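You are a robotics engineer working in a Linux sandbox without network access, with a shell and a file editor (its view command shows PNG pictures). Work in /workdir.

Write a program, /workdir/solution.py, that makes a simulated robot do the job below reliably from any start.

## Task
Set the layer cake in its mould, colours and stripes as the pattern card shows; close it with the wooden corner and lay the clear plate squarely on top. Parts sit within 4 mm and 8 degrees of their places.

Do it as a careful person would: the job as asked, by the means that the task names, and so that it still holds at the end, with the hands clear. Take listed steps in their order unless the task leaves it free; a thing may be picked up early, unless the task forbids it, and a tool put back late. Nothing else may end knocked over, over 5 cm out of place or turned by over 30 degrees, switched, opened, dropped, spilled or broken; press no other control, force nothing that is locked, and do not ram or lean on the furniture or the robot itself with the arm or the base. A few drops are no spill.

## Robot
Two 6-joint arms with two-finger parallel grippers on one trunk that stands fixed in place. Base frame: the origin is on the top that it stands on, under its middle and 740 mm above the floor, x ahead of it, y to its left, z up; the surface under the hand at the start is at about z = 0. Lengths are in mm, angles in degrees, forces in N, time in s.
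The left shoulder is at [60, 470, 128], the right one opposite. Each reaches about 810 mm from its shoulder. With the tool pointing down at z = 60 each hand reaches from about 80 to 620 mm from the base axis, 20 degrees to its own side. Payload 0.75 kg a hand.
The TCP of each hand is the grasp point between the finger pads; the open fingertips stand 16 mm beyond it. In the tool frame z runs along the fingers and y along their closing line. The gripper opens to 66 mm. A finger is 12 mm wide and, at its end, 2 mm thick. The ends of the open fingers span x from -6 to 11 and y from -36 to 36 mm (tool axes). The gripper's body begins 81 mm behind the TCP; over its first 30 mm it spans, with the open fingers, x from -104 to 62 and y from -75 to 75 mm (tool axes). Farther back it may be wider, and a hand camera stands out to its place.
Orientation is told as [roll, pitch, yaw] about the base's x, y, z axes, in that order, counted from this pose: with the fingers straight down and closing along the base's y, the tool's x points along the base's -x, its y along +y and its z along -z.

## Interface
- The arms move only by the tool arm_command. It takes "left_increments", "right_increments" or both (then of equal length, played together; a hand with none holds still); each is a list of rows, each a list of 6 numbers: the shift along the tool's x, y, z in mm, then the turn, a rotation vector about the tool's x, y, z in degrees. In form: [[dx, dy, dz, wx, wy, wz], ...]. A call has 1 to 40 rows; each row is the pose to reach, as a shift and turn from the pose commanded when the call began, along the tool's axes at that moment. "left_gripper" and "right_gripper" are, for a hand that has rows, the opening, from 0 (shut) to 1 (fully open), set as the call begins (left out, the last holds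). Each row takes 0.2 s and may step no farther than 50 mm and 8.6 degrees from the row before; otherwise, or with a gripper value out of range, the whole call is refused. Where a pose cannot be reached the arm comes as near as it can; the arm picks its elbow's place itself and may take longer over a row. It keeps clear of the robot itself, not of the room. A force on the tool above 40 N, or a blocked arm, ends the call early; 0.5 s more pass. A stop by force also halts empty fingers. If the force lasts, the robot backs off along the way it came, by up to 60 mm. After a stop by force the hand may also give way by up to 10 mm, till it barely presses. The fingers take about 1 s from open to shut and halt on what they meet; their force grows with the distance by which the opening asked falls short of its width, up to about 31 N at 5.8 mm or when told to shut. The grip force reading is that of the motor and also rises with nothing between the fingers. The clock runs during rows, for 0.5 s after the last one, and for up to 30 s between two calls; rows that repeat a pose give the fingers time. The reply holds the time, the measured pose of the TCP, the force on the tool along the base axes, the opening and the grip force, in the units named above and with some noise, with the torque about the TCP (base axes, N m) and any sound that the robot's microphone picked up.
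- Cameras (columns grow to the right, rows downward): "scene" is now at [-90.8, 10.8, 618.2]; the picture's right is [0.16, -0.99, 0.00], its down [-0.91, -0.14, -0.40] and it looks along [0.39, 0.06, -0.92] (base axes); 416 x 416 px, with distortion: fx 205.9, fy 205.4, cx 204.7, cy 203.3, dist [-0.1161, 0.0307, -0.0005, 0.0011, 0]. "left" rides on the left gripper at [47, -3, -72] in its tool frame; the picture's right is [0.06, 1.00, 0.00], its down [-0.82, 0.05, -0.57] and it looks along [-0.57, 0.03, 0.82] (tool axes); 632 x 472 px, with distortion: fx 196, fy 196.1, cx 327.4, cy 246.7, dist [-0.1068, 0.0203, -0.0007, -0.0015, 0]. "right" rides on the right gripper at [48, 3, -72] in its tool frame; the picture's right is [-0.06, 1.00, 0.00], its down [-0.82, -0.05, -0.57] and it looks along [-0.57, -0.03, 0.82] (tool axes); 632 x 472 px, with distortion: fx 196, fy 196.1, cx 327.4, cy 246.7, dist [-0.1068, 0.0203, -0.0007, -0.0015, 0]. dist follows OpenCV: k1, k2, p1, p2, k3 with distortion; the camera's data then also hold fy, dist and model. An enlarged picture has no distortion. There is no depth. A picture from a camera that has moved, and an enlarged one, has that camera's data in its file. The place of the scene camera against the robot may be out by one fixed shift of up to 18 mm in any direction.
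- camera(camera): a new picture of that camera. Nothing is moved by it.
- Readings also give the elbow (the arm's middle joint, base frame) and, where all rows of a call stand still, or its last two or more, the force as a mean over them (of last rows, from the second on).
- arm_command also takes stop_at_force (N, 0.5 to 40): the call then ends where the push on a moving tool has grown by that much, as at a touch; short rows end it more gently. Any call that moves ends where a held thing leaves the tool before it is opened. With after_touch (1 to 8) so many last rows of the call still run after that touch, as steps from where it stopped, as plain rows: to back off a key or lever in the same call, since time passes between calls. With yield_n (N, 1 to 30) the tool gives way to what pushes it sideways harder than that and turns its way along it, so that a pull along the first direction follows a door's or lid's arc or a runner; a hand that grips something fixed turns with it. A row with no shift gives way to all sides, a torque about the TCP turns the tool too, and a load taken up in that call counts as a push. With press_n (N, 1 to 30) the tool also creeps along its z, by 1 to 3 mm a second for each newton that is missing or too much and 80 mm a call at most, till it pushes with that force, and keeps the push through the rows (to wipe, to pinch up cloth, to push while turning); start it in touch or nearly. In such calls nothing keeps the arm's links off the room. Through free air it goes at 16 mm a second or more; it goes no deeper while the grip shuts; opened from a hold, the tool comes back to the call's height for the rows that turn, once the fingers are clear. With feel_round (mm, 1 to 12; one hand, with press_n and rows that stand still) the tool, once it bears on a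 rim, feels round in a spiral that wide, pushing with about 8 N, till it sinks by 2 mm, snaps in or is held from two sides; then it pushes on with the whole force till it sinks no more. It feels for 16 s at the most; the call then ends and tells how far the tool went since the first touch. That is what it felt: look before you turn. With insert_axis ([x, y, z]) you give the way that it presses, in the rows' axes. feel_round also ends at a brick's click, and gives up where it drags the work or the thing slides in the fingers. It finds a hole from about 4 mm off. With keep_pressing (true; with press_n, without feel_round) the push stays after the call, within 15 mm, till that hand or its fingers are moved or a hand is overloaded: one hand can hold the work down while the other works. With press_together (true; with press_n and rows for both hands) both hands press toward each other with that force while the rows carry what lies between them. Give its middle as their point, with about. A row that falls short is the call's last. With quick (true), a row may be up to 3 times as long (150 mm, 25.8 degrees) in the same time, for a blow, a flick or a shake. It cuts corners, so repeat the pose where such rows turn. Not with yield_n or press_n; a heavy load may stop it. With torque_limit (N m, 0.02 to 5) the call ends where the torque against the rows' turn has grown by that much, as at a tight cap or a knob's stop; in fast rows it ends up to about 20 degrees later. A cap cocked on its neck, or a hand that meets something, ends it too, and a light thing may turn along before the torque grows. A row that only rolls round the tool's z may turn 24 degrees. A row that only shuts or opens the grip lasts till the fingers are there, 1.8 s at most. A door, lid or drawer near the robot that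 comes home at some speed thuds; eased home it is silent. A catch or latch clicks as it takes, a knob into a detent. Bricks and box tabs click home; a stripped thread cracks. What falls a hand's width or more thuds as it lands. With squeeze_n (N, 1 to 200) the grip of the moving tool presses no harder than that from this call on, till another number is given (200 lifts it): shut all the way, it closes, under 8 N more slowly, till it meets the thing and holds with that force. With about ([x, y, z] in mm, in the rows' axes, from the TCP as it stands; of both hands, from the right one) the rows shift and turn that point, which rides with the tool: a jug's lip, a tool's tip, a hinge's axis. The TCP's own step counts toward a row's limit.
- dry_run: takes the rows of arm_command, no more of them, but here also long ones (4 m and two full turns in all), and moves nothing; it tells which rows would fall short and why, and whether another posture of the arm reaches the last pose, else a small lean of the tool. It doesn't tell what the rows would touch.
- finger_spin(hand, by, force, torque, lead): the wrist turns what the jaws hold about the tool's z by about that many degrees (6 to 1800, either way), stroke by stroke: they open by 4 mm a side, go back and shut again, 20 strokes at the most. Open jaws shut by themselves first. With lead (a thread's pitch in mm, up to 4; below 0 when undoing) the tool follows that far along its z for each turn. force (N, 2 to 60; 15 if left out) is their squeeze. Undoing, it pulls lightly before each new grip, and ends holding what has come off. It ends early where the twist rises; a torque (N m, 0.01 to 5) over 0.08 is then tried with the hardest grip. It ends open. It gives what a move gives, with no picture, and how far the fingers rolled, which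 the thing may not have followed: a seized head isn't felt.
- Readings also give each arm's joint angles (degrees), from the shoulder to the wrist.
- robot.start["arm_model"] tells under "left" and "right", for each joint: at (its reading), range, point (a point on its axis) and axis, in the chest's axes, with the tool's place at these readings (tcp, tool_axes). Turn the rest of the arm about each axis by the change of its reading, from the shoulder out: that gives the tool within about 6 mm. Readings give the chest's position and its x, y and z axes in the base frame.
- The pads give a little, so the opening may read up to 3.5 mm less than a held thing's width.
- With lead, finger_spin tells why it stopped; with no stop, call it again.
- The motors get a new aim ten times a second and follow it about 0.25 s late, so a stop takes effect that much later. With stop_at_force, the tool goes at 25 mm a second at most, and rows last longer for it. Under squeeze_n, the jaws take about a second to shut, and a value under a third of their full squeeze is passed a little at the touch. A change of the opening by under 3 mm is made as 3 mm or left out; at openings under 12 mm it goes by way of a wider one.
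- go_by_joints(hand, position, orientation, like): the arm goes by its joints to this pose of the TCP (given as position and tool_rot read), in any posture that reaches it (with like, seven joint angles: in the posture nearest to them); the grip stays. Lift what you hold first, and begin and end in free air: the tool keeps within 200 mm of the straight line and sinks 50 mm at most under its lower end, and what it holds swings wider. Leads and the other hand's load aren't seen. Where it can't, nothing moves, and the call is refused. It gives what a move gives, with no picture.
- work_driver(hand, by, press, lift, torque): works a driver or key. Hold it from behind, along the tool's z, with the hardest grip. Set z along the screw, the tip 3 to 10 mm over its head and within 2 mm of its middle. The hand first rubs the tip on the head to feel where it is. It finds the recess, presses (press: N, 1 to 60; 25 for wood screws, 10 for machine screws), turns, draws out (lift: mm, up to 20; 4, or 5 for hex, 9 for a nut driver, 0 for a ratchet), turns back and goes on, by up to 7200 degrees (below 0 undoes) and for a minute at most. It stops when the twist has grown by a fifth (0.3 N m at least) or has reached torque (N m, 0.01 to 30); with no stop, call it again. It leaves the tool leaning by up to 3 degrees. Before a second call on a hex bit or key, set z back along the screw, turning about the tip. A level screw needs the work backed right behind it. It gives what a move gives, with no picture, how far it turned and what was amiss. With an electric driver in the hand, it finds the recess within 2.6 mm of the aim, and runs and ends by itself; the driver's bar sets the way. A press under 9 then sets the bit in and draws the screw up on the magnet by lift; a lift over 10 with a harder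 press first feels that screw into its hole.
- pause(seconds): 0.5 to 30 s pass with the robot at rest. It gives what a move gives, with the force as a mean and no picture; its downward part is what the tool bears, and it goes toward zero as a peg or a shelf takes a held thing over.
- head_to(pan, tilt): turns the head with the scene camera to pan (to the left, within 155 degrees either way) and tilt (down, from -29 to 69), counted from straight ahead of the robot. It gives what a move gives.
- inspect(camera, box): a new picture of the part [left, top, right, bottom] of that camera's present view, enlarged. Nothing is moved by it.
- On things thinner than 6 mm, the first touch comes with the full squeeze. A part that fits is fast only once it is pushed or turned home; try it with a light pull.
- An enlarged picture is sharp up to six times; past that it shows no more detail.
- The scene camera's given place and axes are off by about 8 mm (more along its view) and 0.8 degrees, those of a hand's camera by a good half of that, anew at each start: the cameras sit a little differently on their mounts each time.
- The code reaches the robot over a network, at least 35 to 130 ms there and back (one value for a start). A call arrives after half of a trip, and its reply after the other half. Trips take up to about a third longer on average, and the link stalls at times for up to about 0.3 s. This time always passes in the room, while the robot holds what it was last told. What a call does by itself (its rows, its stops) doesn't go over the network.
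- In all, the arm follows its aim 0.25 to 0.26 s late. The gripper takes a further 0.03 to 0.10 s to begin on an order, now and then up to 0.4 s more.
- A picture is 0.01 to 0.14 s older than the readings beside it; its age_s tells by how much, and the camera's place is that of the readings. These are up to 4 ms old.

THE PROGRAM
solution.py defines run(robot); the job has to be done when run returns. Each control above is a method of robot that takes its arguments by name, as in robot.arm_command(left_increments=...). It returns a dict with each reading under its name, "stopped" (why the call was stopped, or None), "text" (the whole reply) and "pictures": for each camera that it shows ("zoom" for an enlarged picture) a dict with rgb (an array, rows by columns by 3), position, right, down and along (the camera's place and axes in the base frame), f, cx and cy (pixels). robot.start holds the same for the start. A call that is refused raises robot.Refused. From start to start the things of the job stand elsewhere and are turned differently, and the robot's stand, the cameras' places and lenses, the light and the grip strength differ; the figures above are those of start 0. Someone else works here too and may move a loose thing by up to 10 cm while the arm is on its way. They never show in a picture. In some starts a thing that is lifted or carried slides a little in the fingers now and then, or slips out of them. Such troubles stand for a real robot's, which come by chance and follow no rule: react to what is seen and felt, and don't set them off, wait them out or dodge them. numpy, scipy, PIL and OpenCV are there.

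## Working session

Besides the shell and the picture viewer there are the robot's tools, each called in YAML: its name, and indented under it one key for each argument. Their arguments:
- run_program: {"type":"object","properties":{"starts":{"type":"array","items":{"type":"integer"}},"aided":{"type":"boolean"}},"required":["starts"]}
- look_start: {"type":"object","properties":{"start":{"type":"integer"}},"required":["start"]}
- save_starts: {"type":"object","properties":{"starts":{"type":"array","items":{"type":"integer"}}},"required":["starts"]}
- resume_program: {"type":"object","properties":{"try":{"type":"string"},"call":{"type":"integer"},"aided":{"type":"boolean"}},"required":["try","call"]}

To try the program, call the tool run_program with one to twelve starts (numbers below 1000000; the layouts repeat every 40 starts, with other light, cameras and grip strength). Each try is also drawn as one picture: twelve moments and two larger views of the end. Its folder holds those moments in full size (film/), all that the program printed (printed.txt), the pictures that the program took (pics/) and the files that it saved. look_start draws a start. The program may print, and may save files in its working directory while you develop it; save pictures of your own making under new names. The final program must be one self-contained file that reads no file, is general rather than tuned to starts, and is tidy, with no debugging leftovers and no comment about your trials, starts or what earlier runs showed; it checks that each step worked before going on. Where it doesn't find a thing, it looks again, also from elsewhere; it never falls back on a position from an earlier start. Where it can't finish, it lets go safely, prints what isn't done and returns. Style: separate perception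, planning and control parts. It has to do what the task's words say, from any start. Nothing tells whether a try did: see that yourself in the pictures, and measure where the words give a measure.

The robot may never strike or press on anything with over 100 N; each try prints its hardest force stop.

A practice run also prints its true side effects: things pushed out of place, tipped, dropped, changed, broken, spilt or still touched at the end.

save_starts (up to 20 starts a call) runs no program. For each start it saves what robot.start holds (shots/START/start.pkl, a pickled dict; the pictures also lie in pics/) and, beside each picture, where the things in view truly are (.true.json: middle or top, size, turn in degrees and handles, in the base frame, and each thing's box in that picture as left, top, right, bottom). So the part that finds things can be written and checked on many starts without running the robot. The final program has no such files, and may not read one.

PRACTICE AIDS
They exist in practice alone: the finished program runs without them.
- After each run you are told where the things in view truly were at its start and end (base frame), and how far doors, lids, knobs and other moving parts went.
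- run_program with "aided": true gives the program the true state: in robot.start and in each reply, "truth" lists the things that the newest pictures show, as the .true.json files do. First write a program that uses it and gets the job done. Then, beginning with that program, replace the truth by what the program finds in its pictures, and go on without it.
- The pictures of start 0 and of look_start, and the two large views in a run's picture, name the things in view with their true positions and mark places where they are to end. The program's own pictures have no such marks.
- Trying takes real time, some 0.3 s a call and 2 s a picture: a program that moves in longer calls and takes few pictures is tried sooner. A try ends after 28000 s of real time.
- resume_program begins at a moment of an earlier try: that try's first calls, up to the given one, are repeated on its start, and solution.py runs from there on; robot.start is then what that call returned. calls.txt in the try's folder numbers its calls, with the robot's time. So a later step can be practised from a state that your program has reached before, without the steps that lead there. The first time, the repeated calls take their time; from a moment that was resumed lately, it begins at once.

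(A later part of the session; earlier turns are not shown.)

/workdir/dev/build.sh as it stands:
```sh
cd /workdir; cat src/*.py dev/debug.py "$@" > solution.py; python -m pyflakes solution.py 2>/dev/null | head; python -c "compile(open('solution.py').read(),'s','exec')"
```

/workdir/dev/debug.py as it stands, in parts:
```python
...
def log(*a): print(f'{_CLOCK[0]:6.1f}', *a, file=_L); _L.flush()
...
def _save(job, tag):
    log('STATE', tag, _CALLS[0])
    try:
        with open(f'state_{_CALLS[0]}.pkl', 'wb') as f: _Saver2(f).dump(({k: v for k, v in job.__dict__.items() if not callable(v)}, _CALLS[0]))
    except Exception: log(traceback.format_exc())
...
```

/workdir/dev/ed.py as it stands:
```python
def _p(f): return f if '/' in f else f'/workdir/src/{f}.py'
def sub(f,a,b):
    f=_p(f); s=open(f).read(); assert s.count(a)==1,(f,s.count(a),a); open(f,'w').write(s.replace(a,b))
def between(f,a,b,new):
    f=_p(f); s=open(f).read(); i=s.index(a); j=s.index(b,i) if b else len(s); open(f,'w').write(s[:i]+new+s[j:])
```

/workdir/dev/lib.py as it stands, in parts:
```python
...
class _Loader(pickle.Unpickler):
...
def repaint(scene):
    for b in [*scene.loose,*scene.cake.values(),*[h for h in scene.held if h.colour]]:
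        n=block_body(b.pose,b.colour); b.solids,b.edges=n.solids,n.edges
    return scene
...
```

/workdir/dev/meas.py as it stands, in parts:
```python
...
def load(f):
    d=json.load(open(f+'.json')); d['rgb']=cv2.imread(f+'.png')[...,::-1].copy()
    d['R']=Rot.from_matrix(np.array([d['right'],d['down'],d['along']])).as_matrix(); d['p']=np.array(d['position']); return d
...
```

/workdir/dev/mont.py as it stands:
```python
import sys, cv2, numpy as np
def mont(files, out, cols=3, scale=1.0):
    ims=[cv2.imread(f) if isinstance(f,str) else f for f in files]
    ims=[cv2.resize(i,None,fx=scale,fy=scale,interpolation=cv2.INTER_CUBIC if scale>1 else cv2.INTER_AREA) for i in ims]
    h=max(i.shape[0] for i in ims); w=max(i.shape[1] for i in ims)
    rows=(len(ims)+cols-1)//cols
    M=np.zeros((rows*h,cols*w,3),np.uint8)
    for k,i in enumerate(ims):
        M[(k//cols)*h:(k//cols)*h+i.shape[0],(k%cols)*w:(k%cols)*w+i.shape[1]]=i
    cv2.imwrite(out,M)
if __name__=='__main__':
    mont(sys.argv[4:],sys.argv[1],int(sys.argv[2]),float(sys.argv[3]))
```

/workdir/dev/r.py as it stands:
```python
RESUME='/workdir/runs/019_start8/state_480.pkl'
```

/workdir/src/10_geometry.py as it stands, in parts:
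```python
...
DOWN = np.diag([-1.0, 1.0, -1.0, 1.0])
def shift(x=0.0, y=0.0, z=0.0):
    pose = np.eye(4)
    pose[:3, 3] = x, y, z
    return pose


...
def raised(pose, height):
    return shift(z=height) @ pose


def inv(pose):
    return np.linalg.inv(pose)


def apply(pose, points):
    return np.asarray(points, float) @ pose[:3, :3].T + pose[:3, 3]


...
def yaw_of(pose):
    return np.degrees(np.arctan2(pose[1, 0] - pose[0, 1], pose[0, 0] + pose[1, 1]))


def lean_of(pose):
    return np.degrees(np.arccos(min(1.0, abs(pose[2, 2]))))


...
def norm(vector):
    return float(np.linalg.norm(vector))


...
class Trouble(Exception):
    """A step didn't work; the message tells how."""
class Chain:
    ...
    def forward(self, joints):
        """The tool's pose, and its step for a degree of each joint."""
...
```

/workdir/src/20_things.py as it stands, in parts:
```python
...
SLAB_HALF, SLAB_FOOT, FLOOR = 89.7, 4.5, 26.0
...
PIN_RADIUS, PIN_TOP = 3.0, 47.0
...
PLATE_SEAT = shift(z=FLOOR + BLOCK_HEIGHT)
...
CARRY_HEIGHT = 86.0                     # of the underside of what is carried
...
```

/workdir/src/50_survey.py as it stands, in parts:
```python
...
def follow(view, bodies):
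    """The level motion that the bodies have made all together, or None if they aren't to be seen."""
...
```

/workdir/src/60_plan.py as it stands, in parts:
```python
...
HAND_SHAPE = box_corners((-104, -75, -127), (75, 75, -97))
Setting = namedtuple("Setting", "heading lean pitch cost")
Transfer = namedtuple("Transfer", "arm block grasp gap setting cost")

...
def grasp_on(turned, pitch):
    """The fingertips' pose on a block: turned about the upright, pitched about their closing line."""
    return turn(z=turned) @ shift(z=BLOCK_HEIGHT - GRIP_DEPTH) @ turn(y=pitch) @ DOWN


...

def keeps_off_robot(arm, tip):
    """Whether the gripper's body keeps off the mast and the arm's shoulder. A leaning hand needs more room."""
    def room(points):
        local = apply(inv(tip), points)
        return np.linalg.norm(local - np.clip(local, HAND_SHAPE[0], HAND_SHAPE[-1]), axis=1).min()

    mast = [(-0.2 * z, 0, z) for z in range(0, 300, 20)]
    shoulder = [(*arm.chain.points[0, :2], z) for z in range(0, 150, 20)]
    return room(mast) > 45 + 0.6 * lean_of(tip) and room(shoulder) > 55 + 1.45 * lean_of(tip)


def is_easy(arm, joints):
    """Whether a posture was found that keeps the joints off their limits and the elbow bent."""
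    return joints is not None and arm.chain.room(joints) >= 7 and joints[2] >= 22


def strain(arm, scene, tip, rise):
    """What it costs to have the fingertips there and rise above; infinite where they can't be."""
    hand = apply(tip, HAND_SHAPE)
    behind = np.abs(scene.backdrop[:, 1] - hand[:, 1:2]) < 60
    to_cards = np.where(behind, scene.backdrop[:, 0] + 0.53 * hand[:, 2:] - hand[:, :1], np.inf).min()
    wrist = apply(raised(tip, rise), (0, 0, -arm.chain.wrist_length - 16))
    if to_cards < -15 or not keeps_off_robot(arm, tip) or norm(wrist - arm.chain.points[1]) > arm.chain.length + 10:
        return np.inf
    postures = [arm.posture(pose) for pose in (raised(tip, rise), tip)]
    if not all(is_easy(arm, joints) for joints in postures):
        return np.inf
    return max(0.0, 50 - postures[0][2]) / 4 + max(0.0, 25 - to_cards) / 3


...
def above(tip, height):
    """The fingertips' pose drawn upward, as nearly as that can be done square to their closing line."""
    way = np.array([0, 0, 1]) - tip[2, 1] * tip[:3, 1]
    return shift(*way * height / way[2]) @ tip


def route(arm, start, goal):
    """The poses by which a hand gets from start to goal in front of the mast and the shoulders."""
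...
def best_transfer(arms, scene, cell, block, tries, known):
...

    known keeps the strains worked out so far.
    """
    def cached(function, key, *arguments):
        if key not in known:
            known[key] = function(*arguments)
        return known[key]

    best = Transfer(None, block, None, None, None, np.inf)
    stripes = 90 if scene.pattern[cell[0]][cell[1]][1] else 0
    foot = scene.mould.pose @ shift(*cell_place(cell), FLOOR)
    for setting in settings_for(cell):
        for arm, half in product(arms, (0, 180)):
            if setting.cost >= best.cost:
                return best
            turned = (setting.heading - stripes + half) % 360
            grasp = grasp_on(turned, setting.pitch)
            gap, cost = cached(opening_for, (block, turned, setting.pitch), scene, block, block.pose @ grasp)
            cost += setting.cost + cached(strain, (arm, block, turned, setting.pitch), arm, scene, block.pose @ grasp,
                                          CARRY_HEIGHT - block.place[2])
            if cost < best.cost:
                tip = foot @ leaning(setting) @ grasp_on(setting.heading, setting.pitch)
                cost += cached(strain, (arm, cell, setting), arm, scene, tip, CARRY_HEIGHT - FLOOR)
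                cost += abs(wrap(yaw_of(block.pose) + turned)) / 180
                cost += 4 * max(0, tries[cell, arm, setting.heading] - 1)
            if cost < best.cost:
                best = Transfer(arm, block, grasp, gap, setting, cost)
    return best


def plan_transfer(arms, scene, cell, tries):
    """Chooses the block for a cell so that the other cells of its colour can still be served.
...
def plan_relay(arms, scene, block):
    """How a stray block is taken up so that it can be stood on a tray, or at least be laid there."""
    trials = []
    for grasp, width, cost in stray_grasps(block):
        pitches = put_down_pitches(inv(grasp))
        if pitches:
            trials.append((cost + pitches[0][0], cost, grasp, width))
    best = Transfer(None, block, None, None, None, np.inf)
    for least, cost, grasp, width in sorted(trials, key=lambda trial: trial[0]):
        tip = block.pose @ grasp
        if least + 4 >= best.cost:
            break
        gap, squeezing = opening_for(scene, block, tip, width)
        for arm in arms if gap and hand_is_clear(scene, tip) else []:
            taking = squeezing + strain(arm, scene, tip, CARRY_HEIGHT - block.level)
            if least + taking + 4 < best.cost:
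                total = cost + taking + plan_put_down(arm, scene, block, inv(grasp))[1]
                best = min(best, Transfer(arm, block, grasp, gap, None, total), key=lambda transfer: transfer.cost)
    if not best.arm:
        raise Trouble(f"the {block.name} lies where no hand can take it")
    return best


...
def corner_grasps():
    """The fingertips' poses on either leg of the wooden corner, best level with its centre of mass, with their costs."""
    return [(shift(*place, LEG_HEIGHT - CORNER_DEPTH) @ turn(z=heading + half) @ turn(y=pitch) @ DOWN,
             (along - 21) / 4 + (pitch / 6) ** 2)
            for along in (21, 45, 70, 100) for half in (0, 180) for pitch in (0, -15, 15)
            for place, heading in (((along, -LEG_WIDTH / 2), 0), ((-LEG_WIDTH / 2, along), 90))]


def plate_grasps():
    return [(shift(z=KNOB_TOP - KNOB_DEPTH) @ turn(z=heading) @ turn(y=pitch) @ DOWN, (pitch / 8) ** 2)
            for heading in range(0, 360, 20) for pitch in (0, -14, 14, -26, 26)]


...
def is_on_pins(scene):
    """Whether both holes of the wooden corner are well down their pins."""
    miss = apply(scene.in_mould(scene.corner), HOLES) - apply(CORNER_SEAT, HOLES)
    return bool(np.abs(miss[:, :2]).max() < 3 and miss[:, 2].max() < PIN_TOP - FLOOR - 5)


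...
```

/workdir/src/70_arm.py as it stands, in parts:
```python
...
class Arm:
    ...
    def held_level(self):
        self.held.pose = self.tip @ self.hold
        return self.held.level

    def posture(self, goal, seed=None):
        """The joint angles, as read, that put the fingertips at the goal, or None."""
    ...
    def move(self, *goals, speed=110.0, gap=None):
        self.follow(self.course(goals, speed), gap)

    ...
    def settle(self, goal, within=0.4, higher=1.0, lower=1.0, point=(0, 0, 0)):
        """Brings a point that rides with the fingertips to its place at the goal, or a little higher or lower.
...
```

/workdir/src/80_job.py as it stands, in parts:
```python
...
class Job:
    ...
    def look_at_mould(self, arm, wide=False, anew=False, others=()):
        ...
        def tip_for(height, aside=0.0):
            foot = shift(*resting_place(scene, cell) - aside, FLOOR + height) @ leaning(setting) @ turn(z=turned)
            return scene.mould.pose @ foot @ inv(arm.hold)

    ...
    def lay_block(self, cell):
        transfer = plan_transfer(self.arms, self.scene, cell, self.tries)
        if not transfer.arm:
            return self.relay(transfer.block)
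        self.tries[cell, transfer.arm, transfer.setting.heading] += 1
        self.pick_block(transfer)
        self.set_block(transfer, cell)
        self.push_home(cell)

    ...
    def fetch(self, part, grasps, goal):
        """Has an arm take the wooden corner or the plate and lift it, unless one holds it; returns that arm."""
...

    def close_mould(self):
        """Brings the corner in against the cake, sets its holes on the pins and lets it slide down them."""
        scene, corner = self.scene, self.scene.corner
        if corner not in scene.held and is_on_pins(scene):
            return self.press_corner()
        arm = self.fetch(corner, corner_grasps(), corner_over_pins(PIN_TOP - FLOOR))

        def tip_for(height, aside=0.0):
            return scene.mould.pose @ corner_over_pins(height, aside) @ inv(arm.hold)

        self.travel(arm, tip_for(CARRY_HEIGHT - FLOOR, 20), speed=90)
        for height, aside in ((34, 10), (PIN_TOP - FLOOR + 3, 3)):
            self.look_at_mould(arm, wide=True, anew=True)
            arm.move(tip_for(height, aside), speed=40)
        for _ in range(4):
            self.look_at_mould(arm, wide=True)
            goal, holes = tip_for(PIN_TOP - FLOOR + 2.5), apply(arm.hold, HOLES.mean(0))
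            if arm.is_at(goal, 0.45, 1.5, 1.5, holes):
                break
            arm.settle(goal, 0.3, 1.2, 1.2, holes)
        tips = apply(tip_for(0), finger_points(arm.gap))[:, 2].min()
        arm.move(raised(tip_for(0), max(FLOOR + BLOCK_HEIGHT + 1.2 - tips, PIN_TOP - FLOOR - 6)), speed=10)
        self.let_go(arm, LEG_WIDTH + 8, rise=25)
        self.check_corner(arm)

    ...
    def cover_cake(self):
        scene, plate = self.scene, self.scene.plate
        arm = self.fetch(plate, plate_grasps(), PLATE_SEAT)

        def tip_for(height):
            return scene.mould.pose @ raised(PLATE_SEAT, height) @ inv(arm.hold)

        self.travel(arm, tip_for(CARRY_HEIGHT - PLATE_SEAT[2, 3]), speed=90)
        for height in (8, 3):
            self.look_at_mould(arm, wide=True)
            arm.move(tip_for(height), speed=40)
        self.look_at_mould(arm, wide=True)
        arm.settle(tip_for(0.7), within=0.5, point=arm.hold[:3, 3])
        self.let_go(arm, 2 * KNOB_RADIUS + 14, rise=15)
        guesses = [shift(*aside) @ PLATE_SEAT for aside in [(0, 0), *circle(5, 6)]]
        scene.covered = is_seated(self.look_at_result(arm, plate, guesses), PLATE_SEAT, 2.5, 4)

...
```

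```bash
cd /workdir; for d in runs/02[0-8]_*; do grep -E "settle|SET plate" $d/log.txt | grep -B1 "SET plate" | tr '\n' ' ' | sed 's/  */ /g' | cut -c1-150; echo; done | grep . | awk '{print}' | head -50; grep -h "settle" runs/028_*/log.txt | awk '{print $3}' | sort -n | uniq -c | tr '\n' ';'; awk '$2>860 && $2<872' runs/028_start34/moves.txt | cut -c1-220
```

```text
 711.7 SET plate 1 [-0.36 0.55 66. ] lean 0.0 yaw 0.0 m=0.85/27 
 690.2 SET plate 1 [ 0.84 0.46 66. ] lean 0.0 yaw -0.5 m=0.91/32 
 796.5 SET plate 1 [-0.71 0.47 66. ] lean 0.0 yaw 0.0 m=0.82/33 
 815.4 SET plate 1 [ 0.24 0.76 66. ] lean 0.0 yaw -0.5 m=0.80/34 
 765.4 SET plate 1 [-0.51 -0.08 66. ] lean 0.0 yaw 0.0 m=0.85/27 
 771.5 SET plate 1 [ 2.19 -0.02 66. ] lean 0.0 yaw 0.0 m=0.76/25 
 748.3 SET plate 1 [ 0.49 -0.11 66. ] lean 0.0 yaw 0.5 m=0.87/31 
 708.9 SET plate 1 [-1.37 0.18 66. ] lean 0.0 yaw 0.0 m=0.80/22 
 794.9 SET plate 1 [ 0.69 0.8 66. ] lean 0.0 yaw 0.0 m=0.77/27 
 791.4 SET plate 1 [ 1.1 0.21 66. ] lean 0.0 yaw 0.0 m=0.72/24 
 766.0 settle 4 [-0.18 0.29 0.79] [0.09 0.17 0.02] 769.4 SET plate 1 [-0.85 0.94 66. ] lean 0.0 yaw 0.0 m=0.76/20 
 770.3 settle 2 [ 0.06 -0.05 -0.22] [ 0.14 -0.24 -0.26] 773.8 SET plate 1 [-1.13 -0.19 66. ] lean 0.0 yaw 0.0 m=0.79/32 
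1133.7 settle 5 [ 0.4 -0.23 0.61] [-0.19 -0.04 -0.18] 1136.9 SET plate 1 [ 0.33 -0.63 66. ] lean 0.0 yaw 0.0 m=0.83/33 
1522.6 settle 6 [ 0.19 -0.24 0.68] [-0.34 0.86 0.77] 1526.2 SET plate 1 [ 0.54 -0.79 66. ] lean 0.0 yaw 0.0 m=0.68/31 
1329.5 settle 9 [ 0.83 -0.66 -0.06] [-0.63 0.96 0.51] 1333.0 SET plate 1 [ 1.27 -0.41 66. ] lean 0.0 yaw 0.0 m=0.85/29 
1474.2 settle 9 [ 0.71 -0.48 0.23] [-0.55 -0.02 0.16] 1477.5 SET plate 1 [ 0.56 -0.92 66. ] lean 0.0 yaw 0.0 m=0.84/28 
 795.5 settle 1 [-0.19 0.15 0.51] [-0.12 -0.04 0.01] 798.8 SET plate 1 [-1.85 -0.47 66. ] lean 0.0 yaw 0.0 m=0.77/31 
 814.3 settle 1 [-0.13 -0.08 0.42] [ 0.17 -0.08 0.1 ] 817.7 SET plate 1 [-0.87 -0.6 66. ] lean 0.0 yaw -1.5 m=0.73/29 
 823.0 settle 5 [-0.44 0.19 0.98] [ 0.3 0.25 -0.09] 826.3 SET plate 1 [-0.22 -0.12 66. ] lean 0.0 yaw 0.0 m=0.81/33 
 828.3 settle 8 [0.15 0.39 0.84] [ 0.13 0.67 -0.24] 831.6 SET plate 1 [ 0.5 0.68 66. ] lean 0.0 yaw 0.0 m=0.93/28 
 837.6 settle 1 [-0.01 0.12 0.45] [-0.13 -0.08 0.04] 841.1 SET plate 1 [-0.02 0.28 66. ] lean 0.0 yaw 0.0 m=0.81/27 
 878.4 settle 2 [-0.05 -0.28 0.14] [-0.19 0.19 -0.05] 881.8 SET plate 1 [ 0.15 -0.02 66. ] lean 0.0 yaw 0.0 m=0.88/24 
 871.1 settle 9 [ 0.37 -2.14 -0.22] [-0.52 -0.44 -0.14] 875.1 SET plate 1 [ 0.26 -2.42 66. ] lean 0.0 yaw 0.0 m=0.83/30 
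 960.8 settle 1 [ 0.36 -0.05 0.67] [-0.26 -0.06 0.03] 964.2 SET plate 1 [-0.83 -0.09 66. ] lean 0.0 yaw 0.0 m=0.82/34 
 858.6 settle 5 [ 0.22 -0.38 0.34] [ 0.49 -0.11 -0. ] 861.9 SET plate 1 [ 0.59 -0.78 66. ] lean 0.0 yaw -0.5 m=0.86/28 
 832.2 settle 9 [-0.88 0.35 0.83] [-0.17 0.52 0.09] 835.7 SET plate 1 [-1.55 0.63 66. ] lean 0.0 yaw 0.0 m=0.68/25 
 787.3 settle 2 [0.36 0.14 0.14] [-0.14 0.1 -0.04] 790.8 SET plate 1 [-0.98 -0.48 66. ] lean 0.0 yaw 0.0 m=0.80/23 
 831.0 settle 5 [0.43 0.22 0.45] [-0.46 0.94 0.66] 834.3 SET plate 1 [ 0.37 -0.16 66. ] lean 0.0 yaw 0.0 m=0.79/28 
    180 1;     59 2;     61 3;     35 4;     38 5;     31 6;     17 7;     21 8;    126 9;left 860.7 73.843 39.855 55.96 -7.721 72.519 37.849 0.089 -1.0 1.0 -1.0 -1.0 -1.0 -0.046 -0.184 -0.103 0.113 0.02 -0.228 -0.014 0.168 -0.067 0.032 0.368 0.015 -0.148 0.104 -0.536 0.166 0.206 -0.071 577.596
left 862.7 74.062 39.854 56.875 -8.086 71.47 38.289 1.0 1.0 1.0 -1.0 -1.0 -0.383 0.166 -0.307 0.614 -0.216 -0.749 0.161 -0.014 0.058 -0.067 0.1 0.38 -0.122 -0.148 0.104 -0.597 0.166 0.205 -0.071 577.624
left 863.8 74.05 39.803 56.968 -8.103 71.567 38.289 0.0 0.0 0.0 -1.0 1.0 0.0 -0.012 -0.05 0.093 0.241 -0.067 0.001 -0.014 0.058 -0.067 -0.03 0.2 -0.122 -0.049 -0.076 -0.417 0.166 0.205 -0.071 576.96
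left 864.9 74.049 39.883 56.835 -8.296 71.383 38.338 0.0 0.0 0.0 -1.0 -0.626 0.0 -0.001 0.08 -0.132 0.017 -0.158 0.049 -0.014 0.058 -0.067 0.115 0.2 -0.122 -0.049 -0.076 -0.417 0.166 0.165 -0.071 578.101
left 865.9 74.043 39.833 56.925 -8.297 71.343 38.338 0.0 0.0 0.0 -0.332 1.0 0.0 -0.006 -0.05 0.09 0.013 -0.329 -0.0 -0.014 0.058 -0.067 0.125 0.2 -0.122 -0.049 -0.076 -0.417 0.166 0.165 -0.071 577.911
left 866.9 74.018 39.876 56.832 -8.224 71.468 38.285 0.0 0.0 0.0 -0.009 1.0 0.0 -0.024 0.043 -0.094 0.074 -0.114 -0.053 -0.014 0.058 -0.067 0.125 0.2 -0.122 -0.049 -0.076 -0.417 0.166 -0.015 -0.071 577.816
left 868.0 74.0 39.834 56.819 -8.204 72.018 38.259 0.0 0.0 0.0 -0.051 1.0 0.0 -0.018 -0.041 -0.012 0.022 0.346 -0.026 -0.014 0.058 -0.067 0.125 0.2 -0.122 -0.049 -0.076 -0.417 0.166 -0.083 -0.071 576.015
left 869.0 74.033 39.851 56.709 -8.272 72.037 38.299 0.0 0.0 0.0 0.909 -1.0 0.0 0.033 0.017 -0.11 -0.104 0.34 0.04 -0.014 0.058 -0.067 0.125 0.2 -0.122 -0.049 -0.076 -0.417 0.166 0.097 -0.071 576.394
left 870.1 74.033 39.846 56.642 -8.186 72.047 38.262 0.0 0.0 0.0 0.465 -1.0 0.0 -0.001 -0.005 -0.067 0.067 0.223 -0.037 -0.014 0.058 -0.067 0.125 0.38 -0.122 -0.049 -0.076 -0.417 0.166 0.097 -0.071 576.614
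left 871.1 74.027 40.107 56.51 -8.204 71.418 38.274 0.0 1.0 0.0 -1.0 -1.0 0.0 -0.005 0.126 -0.132 0.045 -0.443 0.013 -0.014 0.058 -0.067 0.125 0.514 -0.122 -0.049 -0.076 -0.417 0.166 0.097 -0.071 579.112
```

```bash
cd /workdir; cat > /tmp/e.py <<'E'
exec(open('dev/ed.py').read())
sub('80_job', """        for height in (8, 3):
            self.look_at_mould(arm, wide=True)
            arm.move(tip_for(height), speed=40)
        self.look_at_mould(arm, wide=True)
        arm.settle(tip_for(0.7), within=0.5, point=arm.hold[:3, 3])
""", """        for height, within in ((9, 2.0), (4, 0.5), (0.7, 1.0)):
            self.look_at_mould(arm, wide=True)
            arm.settle(tip_for(height), within, point=arm.hold[:3, 3])
""")
sub('60_plan', """    if to_cards < -15 or not keeps_off_robot(arm, tip) or norm(wrist - arm.chain.points[1]) > arm.chain.length + 10:
        return np.inf
    postures = [arm.posture(pose) for pose in (raised(tip, rise), tip)]
    if not all(is_easy(arm, joints) for joints in postures):
        return np.inf
""", """    if to_cards < -15 or norm(wrist - arm.chain.points[1]) > arm.chain.length + 10:
        return np.inf
    postures = [arm.posture(pose) for pose in (raised(tip, rise), tip)]
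    if not all(is_easy(arm, joints) for joints in postures) or not keeps_off_robot(arm, postures[1]):
        return np.inf
""")
sub('60_plan', '''def keeps_off_robot(arm, tip):
    """Whether the gripper's body keeps off the mast and the arm's shoulder. A leaning hand needs more room."""
    def room(points):''', '''def keeps_off_robot(arm, joints):
    """Whether the gripper's body keeps off the mast and the arm's shoulder. A leaning hand needs more room."""
    tip = arm.chain.forward(joints)[0] @ shift(z=16)

    def room(points):''')
sub('60_plan', """                cost += 4 * max(0, tries[cell, arm, setting.heading] - 1)
""", """                cost += 4 * max(0, tries[arm, cell, setting.heading] - 1, tries[arm, block, turned] - 1)
""")
sub('60_plan', 'Transfer = namedtuple("Transfer", "arm block grasp gap setting cost")', 'Transfer = namedtuple("Transfer", "arm block grasp gap setting cost")')
E
python /tmp/e.py; ls dev; grep -n "keeps_off\|55 + 1.45" dev/*.py | head
```

```text
a2.py
a3.py
a4.py
a5.py
a6.py
a7.py
base0.py
build.sh
debug.py
e1.py
e2.py
e3.py
e4.py
e5.py
ed.py
endview.py
ev.sh
fr.pkl
inj.py
kin.py
lib.py
m1.pkl
m1.py
m2.py
m3.py
meas.py
mont.py
pano10.pkl
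pano11.pkl
pano6.pkl
pano7.pkl
pano8.pkl
pano9.pkl
r.py
rel.npy
rel.py
stats.py
sum.sh
t10.py
t11.py
t12.py
t13.py
t14.py
t15.py
t16.py
t17.py
t18.py
t2.py
t3.py
t4.py
t5.py
t6.py
t7.py
t8.py
t9.py
t_fing.py
t_masks.py
t_plan.py
t_survey.py
x.py
x1.py
x2.py
```

```bash
cd /workdir; cat > /tmp/e.py <<'E'
exec(open('dev/ed.py').read())
sub('60_plan', 'Transfer = namedtuple("Transfer", "arm block grasp gap setting cost")', 'Transfer = namedtuple("Transfer", "block cost arm grasp gap setting ways", defaults=[None] * 5)')
sub('60_plan', """    best = Transfer(None, block, None, None, None, np.inf)
    stripes""", """    best = Transfer(block, np.inf)
    stripes""")
sub('60_plan', """    best = Transfer(None, block, None, None, None, np.inf)
    for least""", """    best = Transfer(block, np.inf)
    for least""")
sub('60_plan', "Transfer(arm, block, grasp, gap, None, total)", "Transfer(block, total, arm, grasp, gap)")
sub('60_plan', """                cost += 4 * max(0, tries[arm, cell, setting.heading] - 1, tries[arm, block, turned] - 1)
            if cost < best.cost:
                best = Transfer(arm, block, grasp, gap, setting, cost)
""", """            ways = [(arm, block, turned), (arm, cell, setting.heading)]
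            cost += 4 * max(0, *(tries[way] - 1 for way in ways))
            if cost < best.cost:
                best = Transfer(block, cost, arm, grasp, gap, setting, ways)
""")
sub('80_job', "        self.tries[cell, transfer.arm, transfer.setting.heading] += 1\n", "        self.tries.update(transfer.ways)\n")
E
python /tmp/e.py; sh dev/build.sh; cat dev/lib.py | head -60; ls runs/028_start36/state* | head -30; sed -n 1,40p dev/t16.py
```

```text
import glob, json, pickle, sys, os
for _f in sorted(glob.glob('/workdir/src/*.py')):
    exec(compile(open(_f).read(),_f,'exec'))
np.set_printoptions(suppress=True,linewidth=200,precision=2)
sys.path.insert(0,'/workdir/dev')
from mont import mont
def loadpic(f):
    f=f.replace('.png',''); d=json.load(open(f+'.json')); d['rgb']=cv2.imread(f+'.png')[...,::-1].copy(); return d
def overlay(view,bodies,others=(),k=1):
    im=np.clip(view.rgb[...,::-1],0,255).astype(np.uint8); im=cv2.resize(im,None,fx=k,fy=k,interpolation=cv2.INTER_CUBIC) if k!=1 else im.copy()
    m=Marks(view,bodies,others)
    if len(m.owner)==0: return im
    f,n,c=m.measure(view,2.5); p=m.locate(view)[1]; e=abs(((f-p)*n).sum(1))
    for u,a,b in zip(p,e,c):
        cv2.circle(im,tuple(int(round(v)) for v in (u+.5)*k-.5),1,(255,0,255) if b<=.1 else (0,255,0) if a<.6 else (0,255,255) if a<1.2 else (0,0,255),-1)
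    return im
def plot(panels,out,cols,w=310,h=260):
    ims=[]
    for title,series in panels:
        im=np.full((h,w,3),255,np.uint8); series=[np.asarray(s,float) for s in series]
        ys=np.concatenate([s if s.ndim==1 else s[:,1] for s in series]); lo,hi=ys.min(),ys.max()+1e-9
        xs=np.concatenate([np.arange(len(s)) if s.ndim==1 else s[:,0] for s in series]); xl,xh=xs.min(),xs.max()+1e-9
        for s,c in zip(series,[(200,80,0),(0,0,220),(0,150,0),(0,140,220),(150,0,150),(0,0,0)]*3):
            x,y=(np.arange(len(s)),s) if s.ndim==1 else s.T
            p=np.c_[10+(x-xl)/(xh-xl)*(w-20),h-15-(y-lo)/(hi-lo)*(h-40)].astype(np.int32)
            if s.ndim==1: cv2.polylines(im,[p],False,c,1,cv2.LINE_AA)
            for u in p: cv2.circle(im,tuple(u.tolist()),2,c,-1)
        cv2.putText(im,f'{title} y[{lo:.2f},{hi:.2f}] x[{xl:.1f},{xh:.1f}]',(4,14),0,.42,(0,0,0),1,cv2.LINE_AA); cv2.rectangle(im,(0,0),(w-1,h-1),(150,150,150))
        ims.append(im)
    mont(ims,out,cols,1)
def undist(p,k=1):
    K=np.array([[p['f'],0,p['cx']],[0,p['fy'],p['cy']],[0,0,1]]); K2=K.copy(); K2[1,1]=p['f']; K2[:2]*=k
    h,w=p['rgb'].shape[:2]; m=cv2.initUndistortRectifyMap(K,np.array(p['dist']),None,K2,(w*k,h*k),cv2.CV_32FC1)
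    return dict(p,rgb=cv2.remap(p['rgb'],*m,cv2.INTER_CUBIC),f=K2[0,0],cx=K2[0,2],cy=K2[1,2])
def mkbody(st,gap=27):
    colour,ns,ne,pose=st[:4]
    if colour: return block_body(pose.copy(),colour)
    if ns==4 and ne==8: return fingers_body(pose.copy(),gap+.5)
    if ne in (72,84): return plate_body(pose.copy())
    if ne in (18,58): return corner_body(pose.copy())
    return mould_body(pose.copy())
def load_look(path,after=True):
    d=pickle.load(open(path,'rb')); P=d['pose']
    v=View(dict(rgb=d['rgb'],f=d['f'],cx=d['centre'][0],cy=d['centre'][1],position=P[:3,3],right=P[:3,0],down=P[:3,1],along=P[:3,2]))
    R=[mkbody(s,d['gap']) for s in d['riders']]
    for r in R: v.carry(r)
    if after: v.pose=d['after'][0].copy(); v.carried()
    B=[mkbody(s) for s in (d['after'][1] if after else d['bodies'])]
    return v,B,R,d

def _blank(name): return object.__new__(globals()[name])
class _Loader(pickle.Unpickler):
    def persistent_load(self, p): return None if p in ('robot','paint') else globals()[p[6:]]
def repaint(scene):
    for b in [*scene.loose,*scene.cake.values(),*[h for h in scene.held if h.colour]]:
        n=block_body(b.pose,b.colour); b.solids,b.edges=n.solids,n.edges
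    return scene
def load_head(path):
    d=pickle.load(open(path+'head.pkl','rb')); P=d['pose']
    v=View(dict(rgb=d['rgb'],f=d['f'],cx=d['centre'][0],cy=d['centre'][1],position=P[:3,3],right=P[:3,0],down=P[:3,1],along=P[:3,2])); v.read=d['read']
runs/028_start36/state_113.pkl
runs/028_start36/state_126.pkl
runs/028_start36/state_140.pkl
runs/028_start36/state_15.pkl
runs/028_start36/state_154.pkl
runs/028_start36/state_168.pkl
runs/028_start36/state_200.pkl
runs/028_start36/state_238.pkl
runs/028_start36/state_270.pkl
runs/028_start36/state_311.pkl
runs/028_start36/state_337.pkl
runs/028_start36/state_372.pkl
runs/028_start36/state_413.pkl
runs/028_start36/state_442.pkl
runs/028_start36/state_45.pkl
runs/028_start36/state_468.pkl
runs/028_start36/state_500.pkl
runs/028_start36/state_525.pkl
runs/028_start36/state_554.pkl
runs/028_start36/state_595.pkl
runs/028_start36/state_630.pkl
runs/028_start36/state_76.pkl
from lib import *
import re,collections
D=pickle.load(open('../runs/025_start24/dry.pkl','rb')); st=pickle.load(open('../runs/025_start24/start.pkl','rb'))
C={s:Chain(st['arm_model'][s],st['chest position']) for s in ('left','right')}
rows=[]
for s,tip,co,t in D:
    c=C[s]; bad='body' in t
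    if not bad and t!='every row is in reach': continue
    def dist(pts,lo,hi):
        l=apply(inv(tip),pts); return np.linalg.norm(l-np.clip(l,lo,hi),axis=1).min()
    ax=[(*c.points[0,:2],z) for z in range(0,150,20)]
    d=dist(ax,HAND_SHAPE[0],HAND_SHAPE[-1]); m=dist([(-0.2*z,0,z) for z in range(0,300,20)],HAND_SHAPE[0],HAND_SHAPE[-1])
    rows.append((bad,d,co[-1][2],m,lean_of(tip)))
R=np.array(rows)
for lo in range(0,160,10):
    k=(R[:,1]>=lo)&(R[:,1]<lo+10); print(lo,'bad elbow',np.sort(R[k&(R[:,0]==1),2]).round()[:6],'good elbow',np.sort(R[k&(R[:,0]==0),2]).round()[-8:])
print(R[(R[:,0]==1)&(R[:,1]>150)]); print(np.sort(R[R[:,0]==0,3])[:12])
for t in (0,20,35,45):
    k=abs(R[:,4]-t)<1; print(t,'bad d',np.sort(R[k&(R[:,0]==1),1]).round()[-6:],'good d',np.sort(R[k&(R[:,0]==0),1]).round()[:8])
```

```bash
cd /workdir/dev; cat > t19.py <<'E'
from lib import *
d,_=_Loader(open('../runs/028_start36/state_140.pkl','rb')).load() if False else (None,None)
import lib
d,_=lib._Loader(open('../runs/028_start36/state_140.pkl','rb')).load()
scene=repaint(d['scene']); arms=d['arms']; arm=arms[0]
b=min(scene.loose,key=lambda b:norm(b.place-(206,400,7)))
def room(tip):
    local=apply(inv(tip),[(*arm.chain.points[0,:2],z) for z in range(0,150,20)])
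    return np.linalg.norm(local-np.clip(local,HAND_SHAPE[0],HAND_SHAPE[-1]),axis=1).min(), 55+1.45*lean_of(tip)
for turned in (0,90,180,270):
    tip=b.pose@grasp_on(turned,0); j=arm.posture(tip)
    print(turned, round(yaw_of(tip@DOWN)), room(tip), room(arm.chain.forward(j)[0]@shift(z=16)), j, strain(arm,scene,tip,79))
print(plan_transfer(arms,scene,(0,3),Counter())[1:])
E
python t19.py; grep -n "STATE\|PLAN" ../runs/028_start36/log.txt | sed -n 7,18p
```

```text
0 13 (np.float64(57.602477375065256), np.float64(55.0)) (np.float64(52.80826656083829), np.float64(57.15937623027477)) [ 24.82 -29.12 153.    -1.39  55.23  40.04] inf
90 103 (np.float64(51.29694303433669), np.float64(55.0)) (np.float64(44.38923666346432), np.float64(57.05191819070941)) [ 24.07 -30.65 153.95  -1.    55.55 129.01] inf
180 -167 (np.float64(34.406724687964456), np.float64(55.0)) (np.float64(24.19567285239967), np.float64(57.62098476303211)) [  26.4   -31.15  154.24   -1.33   55.42 -138.29] inf
270 -77 (np.float64(57.60247737506531), np.float64(55.0)) (np.float64(50.435110103887006), np.float64(57.68447322654812)) [ 27.07 -29.59 153.29  -1.72  55.1  -47.46] inf
(np.float64(5.356193709324449), <lib.Arm object at 0x7f246477ba10>, array([[ 0.,  1.,  0.,  0.],
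       [ 1., -0.,  0.,  0.],
       [ 0.,  0., -1., 29.],
       [ 0.,  0.,  0.,  1.]]), 32.0, Setting(heading=90, lean=0.0, pitch=0, cost=0.3), [(<lib.Arm object at 0x7f246477ba10>, <lib.Body object at 0x7f2463a8c410>, 270), (<lib.Arm object at 0x7f246477ba10>, (0, 3), 90)])
75: 148.0 STATE ('lay_block', (0, 3)) 113
76: 148.0 PLAN (0, 3) left purple [276. 341.   7.] pickyaw 12 (90, 0.0, 0) 45.0 0.4 t=0.7
82: 168.3 STATE ('lay_block', (0, 3)) 126
83: 168.3 PLAN (0, 3) left purple [206. 400.   7.] pickyaw -77 (90, 0.0, 0) 45.0 0.7 t=0.8
90: 184.7 STATE ('lay_block', (0, 3)) 140
91: 184.7 PLAN (0, 3) left purple [206. 400.   7.] pickyaw -77 (270, 0.0, 0) 45.0 0.7 t=1.1
98: 200.8 STATE ('lay_block', (0, 3)) 154
99: 200.8 PLAN (0, 3) left purple [206. 400.   7.] pickyaw -77 (270, 0.0, 0) 45.0 0.7 t=0.6
106: 216.1 STATE ('lay_block', (0, 3)) 168
107: 216.1 PLAN (0, 3) right purple [ 267. -275.    7.] pickyaw -83 (90, 0.0, 0) 45.0 0.8 t=0.8
127: 261.6 STATE ('lay_block', (1, 0)) 200
128: 261.6 PLAN (1, 0) left orange [214. 274.   7.] pickyaw -77 (0, 0.0, 0) 45.0 0.4 t=0.2
```

```bash
cd /workdir/dev; cat t13.py; ls ../shots | wc -l; ls ../runs | wc -l; du -sh ../runs; df -h /workdir | tail -1
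```

```text
from lib import *
import time,lib
rng=np.random.default_rng(int(sys.argv[1]))
runs=sorted(glob.glob('../runs/02[14]_start*'))[int(sys.argv[1])%2::2]
for r in runs:
    f=sorted(glob.glob(r+'/looks/*head.pkl'))[0][:-8]
    v,_=load_head(f); H=HeadEye(None); H.view=lambda a:v; sc=Scene(); t=time.time(); H.survey(sc,0)
    true=v.pose.copy()
    print(r[-7:],'cal',step_between(v.read,true)[2:5],sc.missing(),len(sc.loose),min(b.match for b in sc.loose).__round__(2),[b.name for b in sc.loose if not b.is_known or sc.is_stray(b)],len(sc.spots),np.array(sc.spots).min(0)[:2],round(time.time()-t,1))
    for dz in (-33,33,rng.uniform(-25,25)):
        v.pose=nudged(true,np.r_[rng.normal(0,8,2),dz,rng.normal(0,.8,3)]); sc=Scene(); t=time.time()
        try: H.survey(sc,0)
        except Trouble as e: print('    ',dz,e); continue
        d=step_between(true,v.pose)
        if sc.missing() or sc.unknown() or abs(d[2])>3: print('    ',round(dz),d[2:5],sc.missing(),[(b.name,b.place.round(),round(b.match,2)) for b in sc.unknown()],round(time.time()-t,1))
40
72
16G	../runs
/dev/vda        252G   18G   64G  22% /
```

```bash
cd /workdir/dev; cat t_plan.py | head -50; ls ../shots/5 ../shots/5/pics; python -c "
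import json;d=json.load(open('../shots/5/pics/000_scene.true.json'));print(str(d)[:900])"; ls ../runs | tr '\n' ' '
```

```text
exec(open('/workdir/dev/lib.py').read())
import time
for s in map(int,sys.argv[1:]):
    st=pickle.load(open(f'shots/{s}/start.pkl','rb'))
    class R: start=st
    arms=[Arm(R,x) for x in ('left','right')]
    p=pickle.load(open(f'dev/pano{s}.pkl','rb')); v=View(p,white_gain(p['rgb'])); M=colour_masks(v); sc=Scene()
    sc.pattern=read_card(M); sc.mould=find_mould(v,M); sc.loose=find_blocks(v,M); sc.backdrop=find_backdrop(v,M)
    print(s,sc.mould.place,sc.backdrop[::8,0].round())
    for cell in CELLS:
        t=time.time(); r=plan_transfer(arms,sc,cell)
        print(' ',cell,r.arm.side,r.block.colour,r.block.place.round(),'pickyaw',round(yaw_of(r.block.pose@r.grasp@DOWN)),tuple(r.setting)[:3],round(r.cost,1),round(time.time()-t,1))
        sc.loose.remove(r.block); sc.cake[cell]=r.block
../shots/5:
pics
start.pkl

../shots/5/pics:
000_left.json
000_left.png
000_left.true.json
000_right.json
000_right.png
000_right.true.json
000_scene.json
000_scene.png
000_scene.true.json
{'time_s': 0.0, 'things': [{'name': 'cake mould', 'centre': [175.0, 44.0, 26.0], 'size': [180.0, 180.0, 52.0], 'yaw': -79.0, 'tilt': 0, 'foot_top_z': [0.0, 52.0], 'box': [170, 160, 245, 230]}, {'name': 'striped cake block', 'centre': [207.0, 379.0, 27.0], 'size': [27.0, 27.0, 40.0], 'yaw': 9.0, 'tilt': 0, 'foot_top_z': [7.0, 47.0], 'box': [79, 161, 96, 177]}, {'name': 'striped cake block', 'centre': [307.0, -318.0, 27.0], 'size': [27.0, 27.0, 40.0], 'yaw': -72.0, 'tilt': 0, 'foot_top_z': [7.0, 47.0], 'box': [332, 154, 350, 171]}, {'name': 'striped cake block', 'centre': [278.0, 256.0, 27.0], 'size': [27.0, 27.0, 40.0], 'yaw': -89.0, 'tilt': 0, 'foot_top_z': [7.0, 47.0], 'box':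 [128, 142, 142, 159]}, {'name': 'striped cake block', 'centre': [204.0, 442.0, 27.0], 'size': [27.0, 27.0, 40.0], 'yaw': 12.0, 'tilt': 0, 'foot_top_z': [7.0, 47.0], 'box': [58, 159, 76, 176]}, {'name': 'striped cak
002_start1 004_start1 005_start2 006_start2 007_start2 007_start4 008_start3 008_start5 009_start3 010_start10 010_start11 010_start6 010_start7 010_start8 010_start9 011_start6 011_start9 012_start7 012_start9 013_start8 013_start9 014_start8 014_start9 015_start10 015_start8 016_start10 016_start8 017_start10 018_start10 019_start10 019_start8 020_start8 021_start12 021_start13 021_start14 021_start15 021_start16 021_start17 021_start18 021_start19 021_start20 021_start21 021_start22 021_start23 022_start21 023_start21 023_start22 024_start24 024_start25 024_start26 024_start27 025_start24 026_start24 026_start25 026_start26 026_start27 027_start25 027_start26 027_start28 027_start29 028_start28 028_start29 028_start30 028_start31 028_start32 028_start33 028_start34 028_start35 028_start36 028_start37 028_start38 028_start39 
```

```bash
cd /workdir; sed -i 's/room(shoulder) > 55 + 1.45/room(shoulder) > 58 + 1.45/' src/60_plan.py; cat > dev/inj2.py <<'E'

# ---- fault injection: parts ----
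MOST_STEPS, MOST_MISHAPS = 120, 24
_RNG = np.random.default_rng(int(abs(time.time() * 1000)) % 2 ** 31)
_TODO = {'corner': ['drop', 'drop', 'off', 'off'], 'plate': ['drop', 'drop', 'off']}
def _drop(self, arm, goal, part):
    arm.move(above(arm.tip, max(1, CARRY_HEIGHT - arm.held_level())), speed=70)
    course = arm.course(route(arm, arm.tip, goal), 90)
    k = int(np.clip(part * len(course), 1, len(course) - 2))
    arm.follow(course[:k + 1])
    log('INJECT drop', arm.held.name, round(part, 2), (arm.tip @ arm.hold)[:3, 3], 'in mould', apply(inv(self.scene.mould.pose), (arm.tip @ arm.hold)[:3, 3]))
    arm.follow([arm.joints, *course[k + 1:k + 4]], gap=34)
    raise Trouble('injected drop')
_cm = Job.close_mould
def close_mould(self):
    scene = self.scene
    if not _TODO['corner'] or (scene.corner not in scene.held and is_on_pins(scene)): return _cm(self)
    kind = _TODO['corner'].pop(0)
    if kind == 'drop':
        _save(self, ('inj',))
        arm = self.fetch(scene.corner, corner_grasps(), corner_over_pins(PIN_TOP - FLOOR))
        _drop(self, arm, scene.mould.pose @ corner_over_pins(CARRY_HEIGHT - FLOOR, 20) @ inv(arm.hold), _RNG.uniform(0.1, 1))
    global corner_over_pins
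    old = corner_over_pins; a = _RNG.uniform(0, 2 * np.pi); r = _RNG.uniform(1.5, 3.5); off = shift(-abs(r * np.cos(a)), -abs(r * np.sin(a)))
    log('INJECT off', off[:2, 3]); lg = Job.let_go
    corner_over_pins = lambda *a, **k: off @ old(*a, **k)
    def let_go(*a, **k):
        global corner_over_pins
        corner_over_pins = old; return lg(*a, **k)
    Job.let_go = let_go
    try: _cm(self)
    finally: corner_over_pins = old; Job.let_go = lg
_cc = Job.cover_cake
def cover_cake(self):
    scene = self.scene
    if not _TODO['plate']: return _cc(self)
    kind = _TODO['plate'].pop(0); _save(self, ('inj',))
    arm = self.fetch(scene.plate, plate_grasps(), PLATE_SEAT)
    if kind == 'drop':
        _drop(self, arm, scene.mould.pose @ shift(z=CARRY_HEIGHT) @ inv(arm.hold), _RNG.uniform(0.1, 1))
    arm.hold = arm.hold @ shift(*_RNG.uniform(-6, 6, 2)); log('INJECT off plate'); _cc(self)
Job.close_mould, Job.cover_cake = close_mould, cover_cake
E
sed -i 's/^def close_mould(self):\n    scene/&/' dev/inj2.py; python - <<'E'
s=open('/workdir/dev/inj2.py').read()
s=s.replace("def close_mould(self):\n","def close_mould(self):\n    global corner_over_pins\n").replace("    global corner_over_pins\n    old =","    old =")
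open('/workdir/dev/inj2.py','w').write(s)
E
for s in 29 30 33 35 38; do grep "STATE ('close" runs/028_start$s/log.txt; done
echo "RESUME='/workdir/runs/028_start29/state_$(grep "STATE ('close" runs/028_start29/log.txt | awk '{print $NF}').pkl'" > dev/r.py; cat dev/r.py; sh dev/build.sh dev/r.py dev/inj2.py
```

```text
 728.5 STATE ('close_mould',) 559
 729.9 STATE ('close_mould',) 547
 775.1 STATE ('close_mould',) 607
 841.3 STATE ('close_mould',) 598
 708.1 STATE ('close_mould',) 527
RESUME='/workdir/runs/028_start29/state_559.pkl'
```

resume_program:
  try: "028_start29"
  call: 559

```text
start 29: the program ran to its end; ended at 2112 s after 427 calls; force stops 0; side effects: none; picture: runs/029_start29/film.png
truly, at the start (base frame, mm): cake mould middle [210.0, -32.0, 26.0], turned -92.0 degrees; striped cake block middle [218.0, 254.0, 27.0], turned 5.0 degrees; striped cake block middle [298.0, -419.0, 27.0], turned -96.0 degrees; striped cake block middle [282.0, 127.0, 27.0], turned -93.0 degrees; striped cake block middle [220.0, 317.0, 27.0], turned 8.0 degrees; striped cake block middle [283.0, 190.0, 27.0], turned -88.0 degrees; striped cake block middle [259.0, -282.0, 27.0], turned -105.0 degrees; striped cake block middle [216.0, 128.0, 27.0], turned 3.0 degrees; striped cake block middle [324.0, -295.0, 27.0], turned -3.0 degrees; striped cake block middle [337.0, -234.0, 27.0], turned -108.0 degrees; striped cake block middle [233.0, -405.0, 27.0], turned -108.0 degrees; striped cake block middle [272.0, -220.0, 27.0], turned -15.0 degrees; striped cake block middle [311.0, -357.0, 27.0], turned -102.0 degrees; striped cake block middle [284.0, 253.0, 27.0], turned -83.0 degrees; striped cake block middle [217.0, 191.0, 27.0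], turned -83.0 degrees; striped cake block middle [286.0, 316.0, 27.0], turned -86.0 degrees
truly, at the end (base frame, mm): cake mould middle [210.0, -32.0, 26.0], turned -92.0 degrees; striped cake block middle [169.0, 11.0, 46.0], turned -2.0 degrees; striped cake block middle [197.0, 11.0, 46.0], turned -92.0 degrees; striped cake block middle [224.0, 9.0, 46.0], turned 179.0 degrees; striped cake block middle [167.0, -71.0, 46.0], turned -90.0 degrees; striped cake block middle [195.0, -72.0, 46.0], turned 178.0 degrees; striped cake block middle [224.0, -18.0, 46.0], turned -92.0 degrees; striped cake block middle [196.0, -44.0, 46.0], turned -92.0 degrees; striped cake block middle [222.0, -73.0, 46.0], turned 88.0 degrees; striped cake block middle [168.0, -43.0, 46.0], turned 178.0 degrees; striped cake block middle [196.0, -16.0, 46.0], turned -2.0 degrees; striped cake block middle [224.0, -45.0, 46.0], turned -2.0 degrees; striped cake block middle [169.0, -16.0, 46.0], turned -92.0 degrees; striped cake block middle [253.0, 9.0, 46.0], turned -92.0 degrees; striped cake block middle [251.0, -46.0, 46.0], turned 88.0 degrees; striped cake block middle [252.0, -18.0, 46.0], turned -2.0 degrees
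Looking again, as injected drop.
Looking again, as injected drop.
Looking again, as the corner can't be found.
Looking again, as the corner can't be found.
Looking again, as the corner can't be found.
Looking again, as the corner can't be found.
Looking again, as the corner can't be found.
Looking again, as the corner can't be found.
Looking again, as the corner can't be found.
Looking again, as injected drop.
Looking again, as injected drop.
The cake is set, closed and covered.
```

```bash
cd /workdir; grep -E "INJECT|TROUBLE|STOPPED|KEY|SET|SURVEY|STATE" runs/029_start29/log.txt | cut -c1-170 | head -90
```

```text
   0.0 STATE ('inj',) 559
 758.8 INJECT drop wooden corner 0.71 [ 140.95 -251.48   88.62] in mould [ -73.87 -207.68   88.62]
 760.0 TROUBLE injected drop
 769.6 SURVEY 5 0 mould (array([219.4, -45.4,  -0. ]), np.float64(-1.3)) loose 0 min match 1 t=17.5 []
 769.6 STATE ('inj',) 582
 791.8   SET wooden corner 1 [ -58.22 -194.69    4.59] lean 11.7 yaw 10.9 m=0.93/180
 794.0   SET wooden corner 1 [ -58.36 -194.51    4.59] lean 11.6 yaw 10.9 m=0.86/204
 795.8   SET wooden corner 1 [ -59.03 -195.03    6.01] lean 11.2 yaw 10.7 m=0.99/237
 805.1 INJECT drop wooden corner 0.57 [ 148.93 -176.08   90.98] in mould [ -67.41 -132.24   90.98]
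 806.3 TROUBLE injected drop
 816.1 SURVEY 10 0 mould (array([219.2, -45.4,   0. ]), np.float64(-1.3)) loose 0 min match 1 t=17.4 []
 833.6 SURVEY 11 1 mould (array([217.9, -47.2,   0. ]), np.float64(-1.3)) loose 0 min match 1 t=17.1 []
 851.2 SURVEY 12 2 mould (array([220.2, -43.3,   0. ]), np.float64(-1.3)) loose 0 min match 1 t=20.1 []
 967.6 TROUBLE the corner can't be found
 975.5 SURVEY 18 0 mould (array([219.3, -45.4,   0. ]), np.float64(-1.3)) loose 0 min match 1 t=15.6 []
 991.3 SURVEY 19 1 mould (array([217.9, -47.2,  -0. ]), np.float64(-1.3)) loose 0 min match 1 t=14.2 []
1005.9 SURVEY 20 2 mould (array([220.2, -43.3,  -0. ]), np.float64(-1.3)) loose 0 min match 1 t=18.2 []
1117.8 TROUBLE the corner can't be found
1126.7 SURVEY 26 0 mould (array([219.2, -45.4,  -0. ]), np.float64(-1.3)) loose 0 min match 1 t=18.3 []
1145.0 SURVEY 27 1 mould (array([217.9, -47.1,  -0. ]), np.float64(-1.3)) loose 0 min match 1 t=17.0 []
1162.4 SURVEY 28 2 mould (array([220.2, -43.3,  -0. ]), np.float64(-1.3)) loose 0 min match 1 t=20.3 []
1277.2 TROUBLE the corner can't be found
1286.2 SURVEY 34 0 mould (array([219.2, -45.4,  -0. ]), np.float64(-1.3)) loose 0 min match 1 t=17.4 []
1305.1 SURVEY 35 1 mould (array([217.8, -47.2,  -0. ]), np.float64(-1.3)) loose 0 min match 1 t=16.2 []
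1322.0 SURVEY 36 2 mould (array([220.2, -43.2,  -0. ]), np.float64(-1.3)) loose 0 min match 1 t=18.4 []
1436.7 TROUBLE the corner can't be found
1444.1 SURVEY 42 0 mould (array([219.3, -45.4,  -0. ]), np.float64(-1.3)) loose 0 min match 1 t=17.2 []
1461.4 SURVEY 43 1 mould (array([217.8, -47.1,  -0. ]), np.float64(-1.3)) loose 0 min match 1 t=16.5 []
1478.2 SURVEY 44 2 mould (array([220.2, -43.2,  -0. ]), np.float64(-1.3)) loose 0 min match 1 t=12.7 []
1580.2 TROUBLE the corner can't be found
1589.4 SURVEY 50 0 mould (array([219.3, -45.3,  -0. ]), np.float64(-1.3)) loose 0 min match 1 t=17.6 []
1607.1 SURVEY 51 1 mould (array([217.8, -47.1,  -0. ]), np.float64(-1.3)) loose 0 min match 1 t=17.0 []
1624.6 SURVEY 52 2 mould (array([220.2, -43.3,   0. ]), np.float64(-1.3)) loose 0 min match 1 t=16.3 []
1737.2 TROUBLE the corner can't be found
1746.2 SURVEY 58 0 mould (array([219.2, -45.4,   0. ]), np.float64(-1.3)) loose 0 min match 1 t=14.7 []
1761.2 SURVEY 59 1 mould (array([217.9, -47.2,   0. ]), np.float64(-1.3)) loose 0 min match 1 t=16.6 []
1778.1 SURVEY 60 2 mould (array([220.2, -43.3,   0. ]), np.float64(-1.3)) loose 0 min match 1 t=18.1 []
1891.4 TROUBLE the corner can't be found
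1900.7 SURVEY 66 0 mould (array([219.3, -45.4,   0. ]), np.float64(-1.3)) loose 0 min match 1 t=17.4 []
1918.4 SURVEY 67 1 mould (array([217.9, -47.1,   0. ]), np.float64(-1.3)) loose 0 min match 1 t=16.6 []
1935.8 SURVEY 68 2 mould (array([220.1, -43.3,   0. ]), np.float64(-1.3)) loose 0 min match 1 t=20.0 []
1935.8 INJECT off [-1.39 -0.61]
1935.8 STATE ('close_mould',) 871
1960.4   SET wooden corner 1 [ -65.05 -131.67    8.4 ] lean 22.7 yaw 7.0 m=0.97/123
1962.6   SET wooden corner 1 [ -64.58 -130.66    7.13] lean 23.9 yaw 6.8 m=0.96/152
1964.5   SET wooden corner 1 [ -65.16 -130.97    7.39] lean 23.9 yaw 6.4 m=0.95/217
1988.9   SET wooden corner 1 [-55.5  -55.93  25.68] lean 0.5 yaw 0.0 m=0.93/145
1988.9 STATE ('inj',) 899
2019.8 INJECT drop plate 0.44 [203.86 165.74  79.63] in mould [-21.02 208.57  79.63]
2020.9 TROUBLE injected drop
2032.1 SURVEY 83 0 mould (array([219.5, -45.4,   0. ]), np.float64(-1.2)) loose 0 min match 1 t=1.1 []
2032.1 STATE ('inj',) 925
2051.5 INJECT drop plate 0.15 [197.77 161.29  79.88] in mould [-26.2  206.21  79.88]
2052.7 TROUBLE injected drop
2063.3 SURVEY 88 0 mould (array([219.5, -45.5,   0. ]), np.float64(-1.2)) loose 0 min match 1 t=1.0 []
2063.3 STATE ('inj',) 948
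2079.5 INJECT off plate
2079.5 STATE ('cover_cake',) 958
2102.4   SET plate 1 [-0.37 -1.86 66.  ] lean 0.0 yaw 0.0 m=0.71/28
2111.5 SURVEY 97 0 mould (array([219.8, -45.4,   0. ]), np.float64(-1.2)) loose 0 min match 1 t=1.0 []
```

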